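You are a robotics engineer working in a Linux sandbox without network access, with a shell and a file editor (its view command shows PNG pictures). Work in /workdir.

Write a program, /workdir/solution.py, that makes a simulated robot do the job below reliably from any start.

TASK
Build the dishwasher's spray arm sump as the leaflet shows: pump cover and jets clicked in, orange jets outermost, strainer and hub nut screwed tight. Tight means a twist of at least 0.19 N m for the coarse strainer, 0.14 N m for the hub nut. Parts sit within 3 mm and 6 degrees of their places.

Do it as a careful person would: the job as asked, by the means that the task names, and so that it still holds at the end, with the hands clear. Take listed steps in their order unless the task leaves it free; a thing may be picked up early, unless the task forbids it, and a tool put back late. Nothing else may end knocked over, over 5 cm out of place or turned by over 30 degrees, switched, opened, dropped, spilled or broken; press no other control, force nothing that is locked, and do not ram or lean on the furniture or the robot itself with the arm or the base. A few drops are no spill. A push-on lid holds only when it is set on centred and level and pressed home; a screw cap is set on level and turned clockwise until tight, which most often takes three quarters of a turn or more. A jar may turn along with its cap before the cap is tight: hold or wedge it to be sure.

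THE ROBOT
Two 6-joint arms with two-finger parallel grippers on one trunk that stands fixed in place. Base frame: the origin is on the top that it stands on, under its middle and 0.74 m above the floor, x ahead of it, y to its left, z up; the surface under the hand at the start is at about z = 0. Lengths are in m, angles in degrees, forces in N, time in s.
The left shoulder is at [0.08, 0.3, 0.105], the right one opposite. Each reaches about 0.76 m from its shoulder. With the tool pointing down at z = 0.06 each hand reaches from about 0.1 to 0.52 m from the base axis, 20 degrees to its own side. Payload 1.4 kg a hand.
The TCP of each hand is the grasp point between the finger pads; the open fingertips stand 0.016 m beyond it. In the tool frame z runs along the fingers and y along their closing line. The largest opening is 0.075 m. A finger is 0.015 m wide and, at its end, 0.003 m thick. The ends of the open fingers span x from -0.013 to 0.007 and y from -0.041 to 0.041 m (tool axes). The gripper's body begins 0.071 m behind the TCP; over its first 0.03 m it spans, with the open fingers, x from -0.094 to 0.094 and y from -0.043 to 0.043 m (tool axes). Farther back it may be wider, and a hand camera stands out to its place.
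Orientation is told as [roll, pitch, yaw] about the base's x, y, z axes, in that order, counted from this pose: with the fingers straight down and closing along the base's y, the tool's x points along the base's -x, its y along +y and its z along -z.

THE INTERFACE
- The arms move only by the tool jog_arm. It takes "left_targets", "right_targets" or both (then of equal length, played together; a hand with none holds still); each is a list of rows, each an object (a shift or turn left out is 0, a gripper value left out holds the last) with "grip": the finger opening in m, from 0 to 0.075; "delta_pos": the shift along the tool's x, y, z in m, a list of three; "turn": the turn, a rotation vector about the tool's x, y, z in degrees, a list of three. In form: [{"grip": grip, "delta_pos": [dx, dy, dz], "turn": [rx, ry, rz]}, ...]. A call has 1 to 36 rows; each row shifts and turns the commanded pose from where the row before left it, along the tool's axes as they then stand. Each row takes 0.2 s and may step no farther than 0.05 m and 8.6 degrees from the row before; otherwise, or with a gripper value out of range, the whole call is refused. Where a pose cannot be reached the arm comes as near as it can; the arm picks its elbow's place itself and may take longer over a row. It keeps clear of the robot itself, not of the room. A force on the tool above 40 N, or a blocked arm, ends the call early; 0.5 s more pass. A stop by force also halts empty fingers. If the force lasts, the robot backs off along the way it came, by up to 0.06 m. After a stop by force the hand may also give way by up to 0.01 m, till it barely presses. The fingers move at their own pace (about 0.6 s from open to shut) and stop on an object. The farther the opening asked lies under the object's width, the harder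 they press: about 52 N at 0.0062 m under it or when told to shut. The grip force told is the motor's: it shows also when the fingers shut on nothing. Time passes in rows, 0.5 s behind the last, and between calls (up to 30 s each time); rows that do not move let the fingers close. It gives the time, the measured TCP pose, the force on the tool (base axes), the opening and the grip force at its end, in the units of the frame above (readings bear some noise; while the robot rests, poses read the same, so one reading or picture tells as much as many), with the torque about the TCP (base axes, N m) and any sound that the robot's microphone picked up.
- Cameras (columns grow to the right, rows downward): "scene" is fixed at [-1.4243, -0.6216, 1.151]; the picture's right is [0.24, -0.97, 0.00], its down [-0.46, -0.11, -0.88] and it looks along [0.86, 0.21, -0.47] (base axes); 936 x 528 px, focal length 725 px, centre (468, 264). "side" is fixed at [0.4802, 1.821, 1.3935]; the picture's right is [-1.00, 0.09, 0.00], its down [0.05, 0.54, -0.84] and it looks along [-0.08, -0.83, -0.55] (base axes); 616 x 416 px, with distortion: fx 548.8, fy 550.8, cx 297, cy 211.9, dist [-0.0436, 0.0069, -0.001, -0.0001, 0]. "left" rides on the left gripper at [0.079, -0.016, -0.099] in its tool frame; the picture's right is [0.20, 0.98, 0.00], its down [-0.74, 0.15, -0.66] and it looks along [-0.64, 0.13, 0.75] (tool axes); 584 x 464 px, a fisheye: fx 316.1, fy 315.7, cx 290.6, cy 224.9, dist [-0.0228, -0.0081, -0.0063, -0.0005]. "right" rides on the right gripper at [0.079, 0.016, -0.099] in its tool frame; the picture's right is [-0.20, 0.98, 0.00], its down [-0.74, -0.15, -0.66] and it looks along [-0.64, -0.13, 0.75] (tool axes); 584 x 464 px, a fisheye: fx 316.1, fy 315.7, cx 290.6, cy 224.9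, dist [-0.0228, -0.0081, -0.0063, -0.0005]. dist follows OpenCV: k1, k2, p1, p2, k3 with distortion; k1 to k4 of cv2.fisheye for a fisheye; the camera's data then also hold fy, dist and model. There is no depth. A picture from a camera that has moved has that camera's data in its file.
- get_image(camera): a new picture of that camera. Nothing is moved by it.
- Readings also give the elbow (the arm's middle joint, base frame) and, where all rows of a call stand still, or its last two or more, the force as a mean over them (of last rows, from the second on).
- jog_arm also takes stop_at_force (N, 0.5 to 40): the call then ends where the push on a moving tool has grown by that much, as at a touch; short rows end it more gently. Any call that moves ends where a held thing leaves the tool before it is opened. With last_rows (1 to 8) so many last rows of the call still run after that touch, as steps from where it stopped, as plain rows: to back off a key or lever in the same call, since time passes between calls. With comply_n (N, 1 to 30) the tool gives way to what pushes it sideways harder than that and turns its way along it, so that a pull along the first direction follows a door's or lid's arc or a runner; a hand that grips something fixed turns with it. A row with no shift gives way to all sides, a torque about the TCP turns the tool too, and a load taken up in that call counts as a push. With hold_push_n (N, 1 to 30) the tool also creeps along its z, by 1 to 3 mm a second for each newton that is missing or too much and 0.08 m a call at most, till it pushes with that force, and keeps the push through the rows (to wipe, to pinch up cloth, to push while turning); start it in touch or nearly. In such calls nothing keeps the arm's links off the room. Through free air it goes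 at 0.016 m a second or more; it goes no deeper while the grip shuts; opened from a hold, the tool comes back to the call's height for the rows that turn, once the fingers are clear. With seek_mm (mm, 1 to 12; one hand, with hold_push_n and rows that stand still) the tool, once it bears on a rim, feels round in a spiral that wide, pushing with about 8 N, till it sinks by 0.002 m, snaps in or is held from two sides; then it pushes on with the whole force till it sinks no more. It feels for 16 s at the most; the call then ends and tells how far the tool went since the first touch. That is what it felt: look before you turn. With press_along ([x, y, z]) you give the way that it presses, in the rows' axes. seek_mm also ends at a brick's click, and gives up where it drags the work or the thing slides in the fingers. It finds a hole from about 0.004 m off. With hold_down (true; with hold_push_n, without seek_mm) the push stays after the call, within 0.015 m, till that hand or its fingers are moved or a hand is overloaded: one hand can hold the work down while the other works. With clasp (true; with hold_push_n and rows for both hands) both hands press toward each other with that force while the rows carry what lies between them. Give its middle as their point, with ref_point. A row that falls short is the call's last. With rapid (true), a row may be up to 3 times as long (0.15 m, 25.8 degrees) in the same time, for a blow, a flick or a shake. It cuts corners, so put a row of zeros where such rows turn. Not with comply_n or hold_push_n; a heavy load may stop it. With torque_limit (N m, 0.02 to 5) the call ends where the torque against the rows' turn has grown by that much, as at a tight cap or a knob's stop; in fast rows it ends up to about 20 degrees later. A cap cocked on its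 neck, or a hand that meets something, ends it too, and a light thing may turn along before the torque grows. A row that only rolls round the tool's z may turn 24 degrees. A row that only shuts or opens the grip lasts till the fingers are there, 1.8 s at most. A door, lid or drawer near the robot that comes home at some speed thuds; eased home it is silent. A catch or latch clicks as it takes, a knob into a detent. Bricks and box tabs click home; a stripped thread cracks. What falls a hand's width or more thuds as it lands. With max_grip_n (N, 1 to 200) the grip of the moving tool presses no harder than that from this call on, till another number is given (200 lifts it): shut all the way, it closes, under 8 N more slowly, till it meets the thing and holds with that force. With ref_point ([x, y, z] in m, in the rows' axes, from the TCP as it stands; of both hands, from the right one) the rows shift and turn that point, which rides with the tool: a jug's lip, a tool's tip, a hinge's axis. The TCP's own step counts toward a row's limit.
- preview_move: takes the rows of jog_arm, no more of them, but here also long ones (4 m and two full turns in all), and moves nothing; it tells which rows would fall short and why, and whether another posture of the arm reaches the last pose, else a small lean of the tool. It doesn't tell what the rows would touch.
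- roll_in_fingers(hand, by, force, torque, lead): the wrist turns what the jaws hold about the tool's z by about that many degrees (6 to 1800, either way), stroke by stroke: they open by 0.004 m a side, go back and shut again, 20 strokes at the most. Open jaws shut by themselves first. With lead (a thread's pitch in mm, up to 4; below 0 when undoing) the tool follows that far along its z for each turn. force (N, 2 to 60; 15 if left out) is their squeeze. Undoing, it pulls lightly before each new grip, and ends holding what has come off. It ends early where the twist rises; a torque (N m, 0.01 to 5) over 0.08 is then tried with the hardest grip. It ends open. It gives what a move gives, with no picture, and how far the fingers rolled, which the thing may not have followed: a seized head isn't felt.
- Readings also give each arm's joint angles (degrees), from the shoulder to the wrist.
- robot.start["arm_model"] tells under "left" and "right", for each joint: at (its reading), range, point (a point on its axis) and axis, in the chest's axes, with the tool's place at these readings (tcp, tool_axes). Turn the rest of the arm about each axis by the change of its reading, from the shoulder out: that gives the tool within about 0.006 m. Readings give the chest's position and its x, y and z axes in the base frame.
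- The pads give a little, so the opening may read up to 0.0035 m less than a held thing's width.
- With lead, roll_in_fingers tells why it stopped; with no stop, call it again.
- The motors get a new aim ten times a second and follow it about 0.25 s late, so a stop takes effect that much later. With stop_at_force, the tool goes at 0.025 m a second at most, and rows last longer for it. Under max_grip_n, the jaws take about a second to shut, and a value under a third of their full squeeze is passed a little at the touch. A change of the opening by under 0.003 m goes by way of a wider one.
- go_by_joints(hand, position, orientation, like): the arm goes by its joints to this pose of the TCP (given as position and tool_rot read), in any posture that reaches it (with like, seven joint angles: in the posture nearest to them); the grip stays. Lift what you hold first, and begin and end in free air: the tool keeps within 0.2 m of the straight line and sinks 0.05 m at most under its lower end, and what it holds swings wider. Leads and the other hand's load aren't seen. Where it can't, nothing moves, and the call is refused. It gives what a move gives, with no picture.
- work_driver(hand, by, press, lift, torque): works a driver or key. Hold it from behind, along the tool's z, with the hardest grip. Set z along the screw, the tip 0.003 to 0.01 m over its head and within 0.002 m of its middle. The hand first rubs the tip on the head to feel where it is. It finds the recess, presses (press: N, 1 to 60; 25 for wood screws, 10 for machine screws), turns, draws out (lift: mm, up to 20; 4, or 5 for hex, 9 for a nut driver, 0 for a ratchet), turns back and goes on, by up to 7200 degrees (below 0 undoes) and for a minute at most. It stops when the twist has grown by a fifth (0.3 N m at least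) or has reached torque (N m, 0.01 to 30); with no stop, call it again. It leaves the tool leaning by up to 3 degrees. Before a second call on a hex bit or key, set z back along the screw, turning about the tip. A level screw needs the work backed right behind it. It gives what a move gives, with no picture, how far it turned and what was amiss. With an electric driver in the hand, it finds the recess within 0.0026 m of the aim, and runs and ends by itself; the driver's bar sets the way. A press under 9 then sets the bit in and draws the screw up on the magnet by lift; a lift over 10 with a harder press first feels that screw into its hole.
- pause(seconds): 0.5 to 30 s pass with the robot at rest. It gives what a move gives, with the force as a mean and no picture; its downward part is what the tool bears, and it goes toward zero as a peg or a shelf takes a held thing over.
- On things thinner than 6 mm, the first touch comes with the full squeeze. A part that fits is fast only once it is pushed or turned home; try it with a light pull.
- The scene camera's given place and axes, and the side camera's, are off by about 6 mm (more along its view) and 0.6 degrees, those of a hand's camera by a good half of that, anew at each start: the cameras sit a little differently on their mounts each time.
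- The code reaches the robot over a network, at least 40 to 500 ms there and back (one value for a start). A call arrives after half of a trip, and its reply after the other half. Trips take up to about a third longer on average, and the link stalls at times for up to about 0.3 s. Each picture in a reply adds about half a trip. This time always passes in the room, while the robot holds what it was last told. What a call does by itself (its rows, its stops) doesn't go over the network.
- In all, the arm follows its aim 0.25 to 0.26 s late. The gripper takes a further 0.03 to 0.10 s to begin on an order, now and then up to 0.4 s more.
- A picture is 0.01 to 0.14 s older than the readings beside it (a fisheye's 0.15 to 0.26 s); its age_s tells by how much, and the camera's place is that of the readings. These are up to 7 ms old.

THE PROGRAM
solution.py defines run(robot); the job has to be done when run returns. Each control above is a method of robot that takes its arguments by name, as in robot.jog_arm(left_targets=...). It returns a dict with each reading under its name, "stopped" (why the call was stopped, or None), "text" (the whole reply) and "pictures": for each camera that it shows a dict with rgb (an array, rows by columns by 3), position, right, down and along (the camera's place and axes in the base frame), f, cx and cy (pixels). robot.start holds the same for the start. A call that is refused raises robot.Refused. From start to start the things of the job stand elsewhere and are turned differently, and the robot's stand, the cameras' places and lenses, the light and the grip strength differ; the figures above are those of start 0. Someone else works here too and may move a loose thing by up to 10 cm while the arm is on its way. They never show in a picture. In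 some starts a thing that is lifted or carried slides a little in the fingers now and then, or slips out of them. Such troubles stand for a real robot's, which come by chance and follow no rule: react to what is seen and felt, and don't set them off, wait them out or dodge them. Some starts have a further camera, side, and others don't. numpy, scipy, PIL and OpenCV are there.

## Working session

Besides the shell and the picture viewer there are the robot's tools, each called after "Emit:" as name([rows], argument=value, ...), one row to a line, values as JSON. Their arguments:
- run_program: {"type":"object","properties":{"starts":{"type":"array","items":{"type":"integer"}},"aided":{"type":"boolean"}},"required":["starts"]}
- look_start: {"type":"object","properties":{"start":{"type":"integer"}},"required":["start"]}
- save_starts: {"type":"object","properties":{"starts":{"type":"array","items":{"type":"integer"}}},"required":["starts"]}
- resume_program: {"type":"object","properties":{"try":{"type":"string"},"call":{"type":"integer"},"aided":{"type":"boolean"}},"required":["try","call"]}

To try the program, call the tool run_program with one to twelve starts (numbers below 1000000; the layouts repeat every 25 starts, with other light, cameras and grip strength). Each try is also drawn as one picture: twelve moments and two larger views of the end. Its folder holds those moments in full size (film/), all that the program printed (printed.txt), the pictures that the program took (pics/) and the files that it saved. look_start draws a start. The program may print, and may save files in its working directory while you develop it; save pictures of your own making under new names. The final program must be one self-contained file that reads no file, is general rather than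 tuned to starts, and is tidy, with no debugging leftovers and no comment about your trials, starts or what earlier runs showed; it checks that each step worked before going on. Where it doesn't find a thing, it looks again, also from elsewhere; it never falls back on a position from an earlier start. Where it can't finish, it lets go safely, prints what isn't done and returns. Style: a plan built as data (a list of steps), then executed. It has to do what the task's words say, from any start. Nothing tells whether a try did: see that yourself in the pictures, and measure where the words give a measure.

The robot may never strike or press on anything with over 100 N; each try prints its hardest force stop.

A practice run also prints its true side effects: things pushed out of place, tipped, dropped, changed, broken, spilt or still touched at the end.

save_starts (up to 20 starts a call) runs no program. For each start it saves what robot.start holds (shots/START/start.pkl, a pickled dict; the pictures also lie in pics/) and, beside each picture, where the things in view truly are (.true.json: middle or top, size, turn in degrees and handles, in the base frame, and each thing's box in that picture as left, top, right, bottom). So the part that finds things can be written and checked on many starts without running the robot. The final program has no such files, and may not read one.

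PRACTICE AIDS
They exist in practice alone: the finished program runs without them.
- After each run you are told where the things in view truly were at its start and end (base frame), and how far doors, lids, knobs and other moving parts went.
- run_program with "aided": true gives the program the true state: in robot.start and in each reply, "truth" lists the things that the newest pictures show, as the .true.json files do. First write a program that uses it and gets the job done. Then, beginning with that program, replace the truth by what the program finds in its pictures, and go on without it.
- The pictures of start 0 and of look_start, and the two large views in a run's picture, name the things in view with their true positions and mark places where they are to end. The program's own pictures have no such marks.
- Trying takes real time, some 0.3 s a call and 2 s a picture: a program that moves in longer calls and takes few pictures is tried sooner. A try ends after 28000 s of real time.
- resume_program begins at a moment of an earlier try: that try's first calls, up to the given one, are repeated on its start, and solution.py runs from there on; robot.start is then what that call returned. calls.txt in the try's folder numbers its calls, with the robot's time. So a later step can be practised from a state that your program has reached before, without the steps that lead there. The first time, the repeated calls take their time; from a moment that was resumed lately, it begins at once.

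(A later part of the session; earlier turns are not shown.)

```bash
cd /workdir; cat dev/fit.py dev/sv.py dev/fake.py dev/mont.py dev/ld.py; cat /tmp/s3.py
```

```text
"""offline: fit model sizes and per-view poses to pictures"""
import sys;sys.path.insert(0,'/workdir/src')
from ld import *
from d_matching import *
def vis_mask(view,shape,pose,others=()):
    eye=carry(inverse(pose),view.eye);e=shape.edges(eye);pts=carry(pose,e.point)
    keep=view.shows(view.project(pts))&~shape.hides(e.point,eye)
    for o,op in others: keep&=~o.hides(carry(inverse(op),pts),carry(inverse(op),view.eye),.0003)
    return e,keep,eye
def bundle(build,P,free,items,reaches=(4,3,2,2,1.5,1.5),sig=3.,verbose=True):
    """items: dict(view,pose,ways,arg[,others,group]); poses of a group share their amounts"""
    P=dict(P);P0=dict(P);n=len(free);off={};N=n
    for i,it in enumerate(items):
        g=it.setdefault('group',('own',i))
        if g not in off: off[g]=N;N+=len(it['ways'])
    am=np.zeros(N)
    for reach in reaches:
        cache={};Js=[];os_=[];cs=[]
        for it in items:
            a=it.get('arg');o=off[it['group']];k=len(it['ways'])
            if a not in cache: cache[a]=[build(P,a)]+[build({**P,f:P[f]+1e-3},a) for f in free]
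            sh=cache[a];now=screw(am[o:o+k]@it['ways'])@it['pose'];v=it['view'];it['now']=now
            e,keep,eye=vis_mask(v,sh[0],now,it.get('others',()))
            it['n']=keep.sum()
            if not keep.any(): continue
            ek=Edges(*(c[keep] for c in e));px,nr=v.trace(ek,now);of,cl=v.find(px,nr,ek.paint,reach)
            J=np.zeros((len(px),N));J[:,o:o+k]=(pixel_motion(v,carry(now,ek.point),it['ways'])*nr).sum(2).T
            for j in range(n):
                e2=sh[1+j].edges(eye)
                if len(e2.point)==len(e.point): J[:,j]=((v.project(carry(now,e2.point[keep]))-px)*nr).sum(1)/1e-3*sig
            Js.append(J);os_.append(of);cs.append(cl);it['sup']=(np.minimum(2*cl,1)*np.exp(-of**2/2)).mean()
        J,of,cl=map(np.concatenate,(Js,os_,cs));left=of
        for _ in range(4):
            w=cl/(1+(left/(.45*reach))**2)**2/(.6*reach)**2
            H=J.T@(J*w[:,None])+np.eye(N);st=np.linalg.solve(H,J.T@(w*of)-am);left=of-J@st
        am+=st
        for j,f in enumerate(free): P[f]=P0[f]+am[j]*sig
    sd=np.sqrt(np.diag(np.linalg.inv(H)))
    for it in items:
        o=off[it['group']];it['am']=am[o:o+len(it['ways'])];it['now']=screw(it['am']@it['ways'])@it['pose']
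    if verbose: print(' '.join('%s=%.2f(%.2f)'%(f,P[f],sd[j]*sig) for j,f in enumerate(free)));print('support',np.round([it.get('sup',0) for it in items],2).tolist()[:70])
    return P
def draw(view,things,s=2,box=None,gamma=1,others=(),mask=False):
    im=view.rgb[...,::-1].copy()
    if gamma!=1: im=(255*(im/255.)**gamma).astype(np.uint8)
    if mask: im[~view.free]=im[~view.free]//2+np.array([60,0,60],np.uint8)
    im=cv2.resize(im,None,fx=s,fy=s,interpolation=cv2.INTER_CUBIC)
    for shape,pose in things:
        e=view.visible(shape,pose,others)
        if not len(e.point): continue
        px,nr=view.trace(e,pose);of,cl=view.find(px,nr,e.paint,1.5)
        for p,o,c in zip(px,of,cl):
            cv2.circle(im,tuple(int(round(((q+.5)*s-.5)*16)) for q in p),18,(0,255,0) if c>.2 and abs(o)<1 else (0,0,255),-1,cv2.LINE_AA,4)
    if box is not None:
        x0,y0,x1,y1=[int(max(0,b)*s) for b in box];im=im[y0:y1,x0:x1]
    return np.ascontiguousarray(im)
DOWN=np.diag([-1.,1,-1])
def tool(r,h): return frame(r[h+'_position'],Rotation.from_euler('xyz',r[h+'_tool_rot'],degrees=True).as_matrix()@DOWN)
from c_gripper import *
def mount_of(pic,r,h):
    v=View(pic);v.pose=inverse(tool(r,h))@v.pose
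    m=search(v,finger_shape(r[h+'_gripper_width']),np.eye(4),freedom(v.eye,.004,.3))
    return inverse(m.pose)@v.pose
def views(n,start):
    st,S=shots(n);s0=pickle.load(open(f'/workdir/shots/{start}/start.pkl','rb'))
    M={h:mount_of(s0['pictures'][h],s0,h) for h in('left','right')}
    for s in S:
        h=s['h']
        if h not in M: continue
        v=View(s['pic']);s['tool']=tool(s['r'],h);v.pose=s['tool']@M[h];s['mount']=M[h]
        cover_up(v,[carry(s['tool'],p) for p in gripper_pieces(s['r'][h+'_gripper_width'])]);s['view']=v
    return S
def lv(n,i):
    d=pickle.load(open((run(n) if isinstance(n,int) else n)+'/v/%04d.pkl'%i,'rb'));f,c,t=d['lens']
    v=View(dict(rgb=cv2.imdecode(d['png'],1),f=f[0],fy=f[1],cx=c[0],cy=c[1],dist=t[:4][::-1],position=[0,0,0],right=X,down=Y,along=Z))
    v.pose=d['pose'];v.free=np.unpackbits(d['free'])[:v.free.size].reshape(v.free.shape)>0;v.d=d;return v
def crop(v,p,r=60,s=3,things=(),gamma=1):
    u=v.project(np.array(p)) if len(p)==3 else np.array(p);u=np.clip(u,r,[584-r,464-r])
    return draw(v,things,s,(u[0]-r,u[1]-r,u[0]+r,u[1]+r),gamma)
from fit import *
from g_parts import *
J=frame((.4309,-.1597,0))
SC=Group([(tub_shape(),J),(board_shape(),J)]+[(jet_shape(ORANGE if y==-.403 else BLUE),frame((x,y,.022))) for x in(.265,.323) for y in(-.355,-.403,-.451)])
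def allv(r): return [lv(r,int(d[-8:-4])) for d in sorted(glob.glob(r+'/v/*.pkl'))]
def located(n):
    V=allv('/workdir/runs/009_start%d'%n)
    for v in V:
        m=search(v,SC,np.eye(4),freedom(v.eye,.007,2.),keep=3);v.pose=inverse(m.pose)@v.pose;v.m=m
    return V
def wire(v,P,s=1.5,im=None):
    if im is None: im=draw(v,[],s)
    for a,b in P:
        u=(v.project(np.linspace(a,b,20)*MM)+.5)*s-.5;cv2.polylines(im,[np.rint(u*16).astype(np.int32)],False,(255,255,0),1,cv2.LINE_AA,4)
    return im
def tri(*obs):
    A=np.zeros((3,3));b=np.zeros(3)
    for v,u in obs:
        d=v.rays(np.array(u,float));M=np.eye(3)-np.outer(d,d);A+=M;b+=M@v.eye
    return np.linalg.solve(A,b)*1000
"""kinematic stand-in, only to catch crashes before a real run"""
from fit import *
from e_chain import *
class Fake:
    class Refused(Exception): pass
    def __init__(s,n):
        s.start=pickle.load(open(f'/workdir/shots/{n}/start.pkl','rb'));s.T={h:tool_reading(s.start,h) for h in('left','right')}
        s.M={h:inverse(s.T[h])@camera_pose(s.start['pictures'][h]) for h in s.T};s.w=dict(left=.075,right=.075);s.t=0
    def reply(s):
        r=dict(stopped=None,text='',time=s.t)
        for h,T in s.T.items():
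            r.update({h+'_position':T[:3,3],h+'_tool_rot':Rotation.from_matrix(T[:3,:3]@FINGERS_DOWN).as_euler('xyz',degrees=True),h+'_gripper_width':s.w[h],h+'_grip_force':0,h+'_contact_force':[0,0,0],h+'_wrist_torque':[0,0,0]})
        return r
    def jog_arm(s,**k):
        for h in s.T:
            rows=k.get(h+'_targets',[]);assert len(rows)<=36
            for r in rows:
                d,t=r.get('delta_pos',[0,0,0]),r.get('turn',[0,0,0]);assert np.linalg.norm(d)<=.05 and np.linalg.norm(t)<=8.6,r
                s.T[h]=s.T[h]@frame(d,spin(t));s.w[h]=r.get('grip',s.w[h]);s.t+=.2
        s.t+=.5;return s.reply()
    def get_image(s,camera):
        p=dict(s.start['pictures'][camera]);C=s.T[camera]@s.M[camera];p.update(position=C[:3,3],right=C[:3,0],down=C[:3,1],along=C[:3,2]);return dict(pictures={camera:p})
import cv2,numpy as np,sys
def mont(ims,n=3,s=1.0,out='/tmp/a.png',labels=None):
    ims=[cv2.imread(i) if isinstance(i,str) else i for i in ims]
    ims=[cv2.resize(i,None,fx=s,fy=s,interpolation=cv2.INTER_AREA if s<1 else cv2.INTER_CUBIC) if s!=1 else i.copy() for i in ims]
    h=max(i.shape[0] for i in ims);w=max(i.shape[1] for i in ims)
    m=(len(ims)+n-1)//n;C=np.zeros((m*h,n*w,3),np.uint8)
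    for k,i in enumerate(ims):
        if labels: cv2.putText(i,str(labels[k]),(4,16),0,0.5,(0,255,255),1)
        C[k//n*h:k//n*h+i.shape[0],k%n*w:k%n*w+i.shape[1]]=i
    cv2.imwrite(out,C)
if __name__=='__main__':
    mont(sys.argv[3:],int(sys.argv[1]),float(sys.argv[2]),labels=[a.split('/')[-1] for a in sys.argv[3:]])
import sys;sys.path.insert(0,'/workdir/dev')
import pickle,glob,numpy as np,cv2
from mont import mont
np.set_printoptions(precision=1,suppress=True,linewidth=170)
def run(n): return sorted(glob.glob('/workdir/runs/%03d_*'%n))[0]
def shots(n):
    st,log=pickle.load(open(run(n)+'/log.pkl','rb'))
    return st,[dict(h=l[1],tag=l[2],pic=l[3]['pictures'][l[1]],truth=l[3].get('truth'),cmd=l[4],r=l[5]) for l in log if l[0]=='shot']
bgr=lambda s:np.ascontiguousarray(s['pic']['rgb'][...,::-1])
from t4 import *
import t4
from fake import Fake
os.makedirs('/tmp/fk',exist_ok=True);os.chdir('/tmp/fk')
old=Bench.sight
Bench.sight=lambda s,*a:(old(s,*a),True)[1]
f=Fake(0);g=Arm.grip
def grip(s,o,force=200): g(s,o or W[0],force)
W=[0];gr=Hand.grasp
def grasp(s,t,p,tool): W[0]=p.width;gr(s,t,p,tool)
Arm.grip=grip;Hand.grasp=grasp


t4.run(f,0,0,1)
```

```bash
cd /workdir; awk '/===== insert steel/,0' runs/011_start25/dev.txt | cut -c1-260 | head -130
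```

```text
===== insert steel screen
  option 50.00 2 2 55.83 55.83
grasp steel screen width 50.00 tool z [0.0 57.4 -81.9] joints [50.8 52.2 35.4 64.0 21.3 33.8]
    c76 r t166 [389.1 140.1 141.6] w63.4 g0 F [-2.4 -2.6 0.1] T[-0.04 0.03 -0.07] lag [0.3 1.3 1.3 -0.7 1.3 0.4]  
  look 77 0.52 21 moved [0.0 0.0 0.0] [0.0 0.0 0.0] resid [1.3 -1.3 -1.2] 
  sight steel screen 0.87 230 by [-1.0 3.6 -0.3] [0.0 -0.2 0.1] at [372.0 198.6 38.7] TRUE [373.0 195.0 39.0] tilt 0 yaw 0.0 err [0.0 0.0 0.0]
    c78 r t170 [387.1 149.1 68.0] w63.4 g0 F [0.8 0.1 2.8] T[-0.06 -0.03 0.05] lag [0.7 1.3 1.2 -1.5 0.5 -0.8]  
  look 79 0.77 26 moved [0.0 0.0 0.0] [0.0 0.0 0.0] resid [-3.9 2.7 2.9] 
  sight steel screen 0.78 201 by [-1.6 0.1 0.0] [-0.3 0.0 -0.0] at [370.4 198.7 38.7] TRUE [373.0 195.0 39.0] tilt 0 yaw 0.0 err [-1.0 3.6 -0.3]
    c80 r t173 [383.1 163.7 51.6] w63.4 g0 F [-6.4 -8.9 -0.3] T[-0.06 0.05 0.05] lag [0.4 1.2 -1.3 -0.7 -0.9 -0.7]  
  look 81 0.57 20 moved [0.0 0.0 0.0] [0.0 0.0 0.0] resid [3.2 -1.5 -0.0] 
  sight steel screen 0.74 175 by [-0.6 -0.0 -0.2] [0.0 0.2 0.2] at [369.8 198.7 38.5] TRUE [373.0 195.0 39.0] tilt 0 yaw 0.0 err [-2.6 3.7 -0.3]
  off [-1.7 0.9 0.2]
    c82 r t176 [384.5 166.1 52.1] w49.5 g52 F [-7.7 -9.8 -0.3] T[0.03 0.06 0.07] lag [0.2 0.6 -0.2 -1.1 -0.4 -0.4] {'max_grip_n': 200} 
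    c83 r t178 [382.3 162.6 62.7] w49.5 g53 F [-7.9 -9.1 -3.5] T[0.08 0.00 0.05] lag [0.3 0.7 -1.0 -0.1 -0.2 -0.5]  
  hold 0.74 159 0.74 161 centre [2.0 0.1 9.8] turn [0.1 -0.1 0.0]
  look 84 0.75 8 moved [0.0 0.0 0.0] [0.0 0.0 0.0] resid [-2.1 1.5 0.9] TRUE [372.0 193.0 48.0] tilt 1 yaw 0.0 err [-3.4 3.6 0.8]
seat 55.76 joints [24.7 -0.7 102.7 45.0 -13.9 -20.5]
    c85 r t184 [391.9 -169.6 175.6] w49.5 g52 F [3.7 2.6 1.9] T[-0.03 0.14 0.11] lag [-0.8 -1.9 1.2 -2.1 -0.7 -0.7]  
  hold 0.45 97 0.45 98 centre [2.2 -0.0 9.8] turn [0.1 -0.2 0.0]
  look 86 0.71 312 moved [-1.9 -1.2 -1.6] [-0.1 0.4 -0.2] resid [-0.1 -0.0 -0.0] TRUE [424.0 -158.0 160.0] tilt 2 yaw -89.0 err [-0.6 0.2 -0.7]
  seat off [-8.0 1.7 79.0] [-1.0 2.4 0.5]
    c87 r t189 [397.0 -172.6 142.7] w49.5 g52 F [5.4 3.1 1.5] T[0.05 0.14 0.03] lag [-0.3 -1.4 1.3 -1.5 -0.5 0.6]  
  hold 0.39 84 0.39 84 centre [2.2 -0.0 9.8] turn [0.1 -0.1 0.0]
  look 88 0.66 271 moved [-0.8 -0.4 -1.4] [-0.2 0.2 -0.0] resid [-0.1 0.1 -0.0] TRUE [431.0 -161.0 130.0] tilt 0 yaw -90.0 err [-0.5 0.9 -1.5]
  seat off [-0.5 -0.5 48.3] [-0.4 0.4 -0.1]
    c89 r t192 [397.0 -173.3 116.5] w49.5 g52 F [2.7 2.8 0.9] T[-0.05 0.08 -0.04] lag [-0.3 -1.0 1.1 -1.3 0.7 0.6]  
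  hold 0.40 85 0.30 62 centre [2.3 -0.0 9.4] turn [-0.0 -0.1 -0.0]
  look 90 0.71 206 moved [-0.3 -0.2 -0.2] [-0.1 0.1 -0.0] resid [-0.0 0.1 0.0] TRUE [432.0 -161.0 105.0] tilt 1 yaw -90.0 err [-1.2 0.7 -1.0]
  seat off [-0.1 -0.6 23.7] [-0.1 -0.2 -0.0]
    c91 r t196 [398.4 -173.4 106.3] w49.5 g51 F [0.4 0.4 1.0] T[-0.03 0.11 -0.07] lag [-0.2 1.1 1.0 -0.8 0.7 0.6]  
  hold 0.19 39 0.21 44 centre [3.8 -0.0 9.0] turn [0.4 -0.7 -0.1]
  look 92 0.57 117 moved [-0.9 -0.1 -0.4] [-0.0 0.1 0.0] resid [-0.1 -0.0 0.0] TRUE [433.0 -161.0 94.0] tilt 1 yaw -90.0 err [-1.8 0.4 -1.0]
  seat off [0.4 -0.9 12.8] [0.1 -0.5 -0.1]
    c93 r t199 [398.2 -173.2 97.3] w49.5 g52 F [-0.7 0.5 6.2] T[-0.08 -0.20 0.00] lag [0.2 1.3 1.6 -1.6 0.6 -0.6]  
  probe lag 4.31
    c94 r t200 [398.4 -173.1 97.7] w49.5 g52 F [-0.6 0.6 -1.5] T[-0.02 -0.11 0.02] lag [0.2 0.0 0.1 -0.0 0.1 -0.1]  
    c95 r t219 [399.4 -169.1 90.8] w49.5 g52 F [-0.9 -0.1 7.1] T[0.27 0.25 0.16] lag [-1.2 2.0 -4.8 6.5 1.7 0.2] {'hold_push_n': 6, 'seek_mm': 3} the right tool went since the first touch: [0.0016, 0.0028, -0.0031]
    c96 r t220 [399.7 -169.8 91.7] w49.5 g52 F [-0.9 -1.6 1.2] T[0.38 0.17 0.18] lag [-0.0 1.6 1.9 -2.2 0.3 -0.0] {'stop_at_force': 1} stopped in row 1 (right hand): the force on the tool changed by as much as was asked; the commanded pose now lies on the row'
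    c97 r t222 [399.8 -169.7 91.9] w49.5 g52 F [-0.9 -1.7 1.2] T[0.34 -0.05 0.14] lag [0.0 0.0 0.0 -0.0 -0.0 -0.0]  
  SLID
  hold 0.25 48 0.25 48 centre [-5.2 -0.0 7.4] turn [0.0 0.0 0.0]
  look 98 0.63 114 moved [-1.4 -0.5 -0.0] [-0.1 0.1 -0.0] resid [-0.6 0.0 -0.0] TRUE [436.0 -158.0 81.0] tilt 0 yaw -90.0 err [-3.1 0.8 0.9]
  seat off [2.9 2.6 1.7] [0.5 -4.4 -0.1]
    c99 r t224 [398.5 -170.3 92.1] w49.5 g52 F [-0.7 -1.1 0.8] T[0.20 -0.07 0.10] lag [0.0 -0.0 -0.0 0.1 0.0 0.0]  
    c100 r t226 [398.5 -170.2 92.4] w64.6 g0 F [0.3 0.2 0.2] T[-0.02 -0.05 0.00] lag [0.0 -0.1 0.1 0.0 -0.1 0.1] {'max_grip_n': 200} 
    c101 r t228 [377.7 -170.5 112.9] w64.6 g0 F [1.0 -1.2 -3.1] T[0.05 -0.06 0.08] lag [0.4 -1.0 -1.4 1.0 -1.1 -0.7]  
  look 102 0.59 412 moved [-0.5 -0.3 -1.1] [-0.3 -0.2 0.3] resid [0.1 -0.0 -0.2] 
  sight steel screen 0.26 62 by [0.1 -0.1 6.1] [-0.2 0.7 0.4] at [431.0 -159.8 86.3] TRUE [436.0 -158.0 81.0] tilt 0 yaw -90.0 err [-5.1 -1.7 -0.8]
  NOT SEEN [0.0 0.0 0.0]
===== insert fine filter
  option 56.10 137 121 57.28 57.28
grasp fine filter width 56.10 tool z [17.1 -29.6 -94.0] joints [-6.0 28.5 63.5 75.9 -16.1 -52.3]
    c103 r t233 [472.4 -345.8 177.0] w70.5 g0 F [-7.5 0.4 -5.0] T[-0.04 -0.05 0.03] lag [-0.4 1.3 -0.8 0.6 0.7 -0.6]  
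  look 104 0.72 317 moved [-2.6 0.0 -0.1] [0.1 0.3 -0.1] resid [-0.6 0.3 0.2] 
  sight fine filter 0.74 163 by [1.0 -0.1 1.1] [0.1 0.2 0.0] at [482.0 -360.1 50.1] TRUE [482.0 -361.0 49.0] tilt 0 yaw -90.0 err [-1.0 1.0 0.0]
    c105 r t236 [481.3 -349.0 102.5] w70.5 g0 F [-0.8 0.6 3.0] T[-0.04 0.04 -0.10] lag [-0.7 0.8 1.3 -0.6 0.7 0.7]  
  look 106 0.70 224 moved [-0.8 0.7 -0.8] [-0.0 0.0 0.1] resid [-0.5 0.1 0.2] 
  sight fine filter 0.69 130 by [-0.6 0.3 -0.8] [-0.0 0.3 0.0] at [481.4 -359.8 49.3] TRUE [482.0 -361.0 49.0] tilt 0 yaw -90.0 err [0.0 0.9 1.1]
    c107 r t240 [480.3 -359.1 87.1] w70.5 g0 F [-1.2 0.9 1.8] T[0.00 0.09 -0.04] lag [0.0 1.3 1.1 -0.9 0.3 0.2]  
  look 108 0.66 173 moved [-0.5 0.6 -1.3] [0.0 0.2 0.1] resid [-0.1 0.0 0.0] 
  sight fine filter 0.72 127 by [-0.1 0.0 -0.5] [0.1 -0.2 -0.0] at [481.3 -359.8 48.9] TRUE [482.0 -361.0 49.0] tilt 0 yaw -90.0 err [-0.6 1.2 0.3]
  off [-1.7 -1.3 0.6]
    c109 r t242 [479.6 -358.8 83.3] w54.5 g30 F [-2.3 1.0 1.1] T[-0.02 0.00 -0.01] lag [-0.3 0.7 1.1 -1.2 0.7 0.8] {'max_grip_n': 30} 
    c110 r t244 [477.8 -358.8 103.8] w54.5 g30 F [-1.7 1.0 -2.8] T[-0.06 -0.06 -0.05] lag [-0.4 -1.1 0.2 -0.7 0.7 0.8]  
  hold 0.62 98 0.62 98 centre [1.4 -0.1 9.8] turn [0.2 -2.2 -0.1]
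  look 111 0.48 22 moved [0.0 0.0 0.0] [0.0 0.0 0.0] resid [-0.5 0.5 -0.1] TRUE [478.0 -362.0 69.0] tilt 1 yaw -91.0 err [-0.1 0.7 0.8]
seat 55.40 joints [30.7 26.0 66.1 70.3 -0.0 -0.7]
    c112 r t252 [424.7 -87.4 142.8] w54.5 g30 F [7.4 5.0 3.6] T[-0.09 0.09 -0.07] lag [0.5 -3.2 2.8 -2.2 0.7 0.8]  
  hold 0.64 100 0.65 102 centre [1.1 0.2 10.2] turn [-0.1 -1.9 0.0]
  look 113 0.39 176 moved [0.0 0.0 0.0] [0.0 0.0 0.0] resid [-2.9 -1.6 -1.8] TRUE [425.0 -90.0 106.0] tilt 3 yaw -2.0 err [-0.4 3.3 1.0]
  seat off [2.5 -1.7 49.9] [-0.7 1.6 -0.6]
    c114 r t254 [421.5 -87.1 136.1] w54.5 g31 F [6.6 2.3 7.3] T[-0.13 0.10 -0.07] lag [0.3 -1.5 1.4 -1.1 0.1 0.8]  
  hold 0.63 100 0.64 101 centre [1.2 0.1 10.3] turn [-0.1 -1.8 0.0]
  look 115 0.39 174 moved [0.0 0.0 0.0] [0.0 0.0 0.0] resid [-2.3 -2.3 -1.2] TRUE [424.0 -90.0 102.0] tilt 2 yaw -1.0 err [-0.9 4.0 0.7]
  seat off [2.0 -0.9 45.6] [-0.6 -0.0 -0.2]
    c116 r t257 [416.4 -87.3 145.4] w54.5 g31 F [-4.5 -1.5 -3.7] T[-0.03 -0.09 0.00] lag [-0.1 -1.3 -1.2 0.4 0.0 0.6]  
    c117 r t259 [417.7 -86.6 136.1] w54.5 g30 F [5.9 3.4 7.3] T[-0.17 0.15 0.05] lag [-0.3 -1.5 1.3 -1.5 -0.6 -0.6]  
  hold 0.65 102 0.65 103 centre [1.0 0.1 10.3] turn [0.0 -2.1 -0.0]
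  look 118 0.43 181 moved [0.0 0.0 0.0] [0.0 0.0 0.0] resid [-2.9 -1.5 -0.6] TRUE [419.0 -88.0 102.0] tilt 3 yaw -1.0 err [0.1 2.5 0.4]
  seat off [-2.4 -0.2 45.3] [-0.2 0.6 0.0]
    c119 r t262 [425.7 -82.5 130.6] w54.5 g30 F [4.4 2.2 9.4] T[0.02 0.34 0.00] lag [-0.4 -0.1 1.9 0.1 -0.3 0.7]  
  SLID
  hold 0.59 94 0.59 94 centre [0.1 -0.1 11.9] turn [0.0 0.0 0.0]
  look 120 0.44 180 moved [0.0 0.0 0.0] [0.0 0.0 0.0] resid [-3.2 -1.6 0.6] TRUE [424.0 -86.0 98.0] tilt 12 yaw -3.0 err [1.1 3.7 -2.2]
  seat off [-1.6 0.7 39.3] [-4.6 10.3 -0.2]
    c121 r t265 [417.9 -86.0 132.6] w54.5 g31 F [4.2 -0.4 9.3] T[0.01 0.35 0.07] lag [0.2 -0.9 1.8 -0.9 -0.9 0.9]  
    c122 r t267 [424.3 -82.7 110.7] w54.4 g30 F [2.2 0.1 4.1] T[0.00 0.16 -0.02] lag [0.2 -0.6 0.4 2.3 -0.2 0.7]  
  SLID
  hold 0.67 90 0.67 90 centre [-0.5 0.3 11.9] turn [0.0 0.0 0.0]
  look 123 0.38 147 moved [0.0 0.0 0.0] [0.0 0.0 0.0] resid [1.2 -1.8 -0.9] TRUE [424.0 -87.0 79.0] tilt 15 yaw -6.0 err [0.1 4.7 -1.0]
  seat off [-4.6 -1.1 22.1] [-7.8 13.9 -0.5]
    c124 r t270 [414.8 -88.5 102.3] w54.4 g31 F [6.5 3.1 0.6] T[0.02 0.09 -0.01] lag [0.1 -1.5 1.4 -0.5 -0.3 1.1]  
  probe lag -4.20
    c125 r t273 [414.6 -88.8 89.3] w54.4 g30 F [0.3 0.3 5.5] T[-0.07 0.27 -0.06] lag [-0.3 0.8 1.6 -1.0 0.6 1.0]  
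    c126 r t274 [414.9 -88.7 89.7] w54.4 g30 F [-0.8 -2.3 1.8] T[-0.05 0.10 0.03] lag [-0.1 0.0 0.0 0.0 0.1 0.0]  
  hold 0.54 57 0.56 58 centre [-0.3 0.3 12.0] turn [0.2 0.4 -0.2]
  look 127 0.47 102 moved [0.0 0.0 0.0] [0.0 0.0 0.0] resid [0.5 0.1 -1.6] TRUE [422.0 -88.0 58.0] tilt 1 yaw -5.0 err [0.6 4.0 -0.2]
  seat off [1.5 1.4 0.7] [0.1 -0.3 -0.3]
    c128 r t277 [414.7 -88.4 89.7] w54.4 g31 F [0.5 -0.4 1.1] T[0.05 -0.01 0.05] lag [-0.0 -0.1 0.1 -0.0 -0.0 -0.0]  
    c129 r t278 [414.6 -88.5 89.4] w70.5 g0 F [-0.6 -1.1 0.4] T[0.04 -0.07 0.02] lag [-0.0 -0.1 0.1 -0.1 -0.0 -0.0] {'max_grip_n': 200} 
    c130 r t280 [389.5 -102.3 97.2] w70.5 g0 F [4.2 1.6 0.3] T[0.02 -0.08 0.08] lag [0.2 -1.6 1.0 -0.2 -0.4 -0.5]  
  look 131 0.43 126 moved [0.0 0.0 0.0] [0.0 0.0 0.0] resid [-0.4 -0.7 -1.2] 
  sight fine filter 0.69 99 by [1.6 0.9 0.1] [-0.2 0.1 -0.0] at [422.8 -84.5 57.2] TRUE [422.0 -88.0 58.0] tilt 0 yaw -5.0 err [-0.8 2.6 -0.9]
  SEATED [1.5 0.8 0.1]
===== screw coarse strainer
  option 11.20 11 7 53.63 54.78
  option 40.80 12 10 57.28 57.29
grasp coarse strainer width 40.80 tool z [33.2 -8.3 -94.0] joints [-19.7 22.3 73.3 64.4 1.9 5.3]
    c132 r t286 [438.3 -433.5 172.1] w54.3 g0 F [4.8 -1.4 3.6] T[0.00 0.10 -0.03] lag [-0.1 -0.6 0.9 -0.8 0.3 0.9]  
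  look 133 0.54 66 moved [-1.0 0.4 -1.0] [0.1 0.3 0.0] resid [-0.2 0.0 0.0] 
  sight coarse strainer 0.65 96 by [2.1 -0.6 -0.5] [0.0 1.5 -0.1] at [454.1 -438.6 48.5] TRUE [453.0 -439.0 49.0] tilt 0 yaw 75.0 err [-1.0 1.0 0.0]
    c134 r t290 [445.5 -435.6 103.7] w54.3 g0 F [0.1 -1.4 2.4] T[0.08 0.03 -0.01] lag [0.3 1.7 0.7 -0.8 -0.8 0.6]  
  look 135 0.52 39 moved [0.0 0.0 0.0] [0.0 0.0 0.0] resid [-0.3 -0.7 0.1] 
  sight coarse strainer 0.61 77 by [-0.1 1.0 -0.9] [0.2 1.1 0.2] at [454.0 -437.6 47.6] TRUE [453.0 -439.0 49.0] tilt 0 yaw 75.0 err [1.1 0.4 -0.5]
    c136 r t293 [456.3 -436.2 85.4] w54.3 g0 F [-6.2 2.1 -1.7] T[0.08 0.09 -0.05] lag [0.1 0.7 -0.3 -1.4 -1.0 0.7]  
  look 137 0.54 28 moved [0.0 0.0 0.0] [0.0 0.0 0.0] resid [-0.3 -0.3 -0.0] 
  sight coarse strainer 0.55 70 by [-0.3 -0.4 0.3] [0.1 0.1 0.0] at [453.7 -438.0 47.9] TRUE [453.0 -439.0 49.0] tilt 0 yaw 75.0 err [1.0 1.4 -1.4]
  off [-4.9 2.1 -1.8]
    c138 r t295 [449.3 -434.3 82.8] w54.3 g0 F [4.0 -1.2 1.8] T[0.01 -0.06 -0.03] lag [-0.1 -1.0 1.4 -0.0 -1.0 0.6]  
  look 139 0.52 30 moved [0.0 0.0 0.0] [0.0 0.0 0.0] resid [-0.2 0.0 -0.3] 
  sight coarse strainer 0.68 81 by [-0.1 -0.4 -0.4] [0.2 0.4 -0.3] at [453.6 -438.4 47.5] TRUE [453.0 -439.0 49.0] tilt 0 yaw 75.0 err [0.7 1.0 -1.1]
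  off [3.7 2.9 -1.7]
    c140 r t298 [454.0 -436.7 81.8] w54.3 g0 F [-7.8 3.1 -2.0] T[0.03 0.06 0.05] lag [-0.4 0.9 -1.2 -0.4 -0.9 -0.7]  
  look 141 0.53 27 moved [0.0 0.0 0.0] [0.0 0.0 0.0] resid [-0.2 0.6 0.4] 
  sight coarse strainer 0.66 73 by [-0.4 -0.4 -0.4] [0.1 0.3 -0.2] at [453.2 -438.9 47.1] TRUE [453.0 -439.0 49.0] tilt 0 yaw 75.0 err [0.6 0.6 -1.5]
  off [-2.0 2.0 0.2]
    c142 r t300 [456.1 -437.7 81.9] w40.9 g35 F [-6.2 3.0 -0.7] T[-0.03 0.06 0.04] lag [-0.4 0.7 -0.8 -0.7 -0.9 -0.6] {'max_grip_n': 40} 
    c143 r t302 [456.5 -438.1 95.3] w40.9 g35 F [-1.9 1.1 -2.6] T[-0.04 -0.07 0.04] lag [-0.3 -1.0 -1.3 1.1 -0.8 -0.5]  
  hold 0.58 68 0.64 75 centre [3.2 -0.2 10.7] turn [-0.1 1.0 -0.1]
```

```bash
cd /workdir; dev/py vw.py 011_start25 88 92 102 113 p && cp /tmp/a.png /tmp/b.png; dev/py vw.py 011_start25 88 92 102 113
```

```text
(no output)
```

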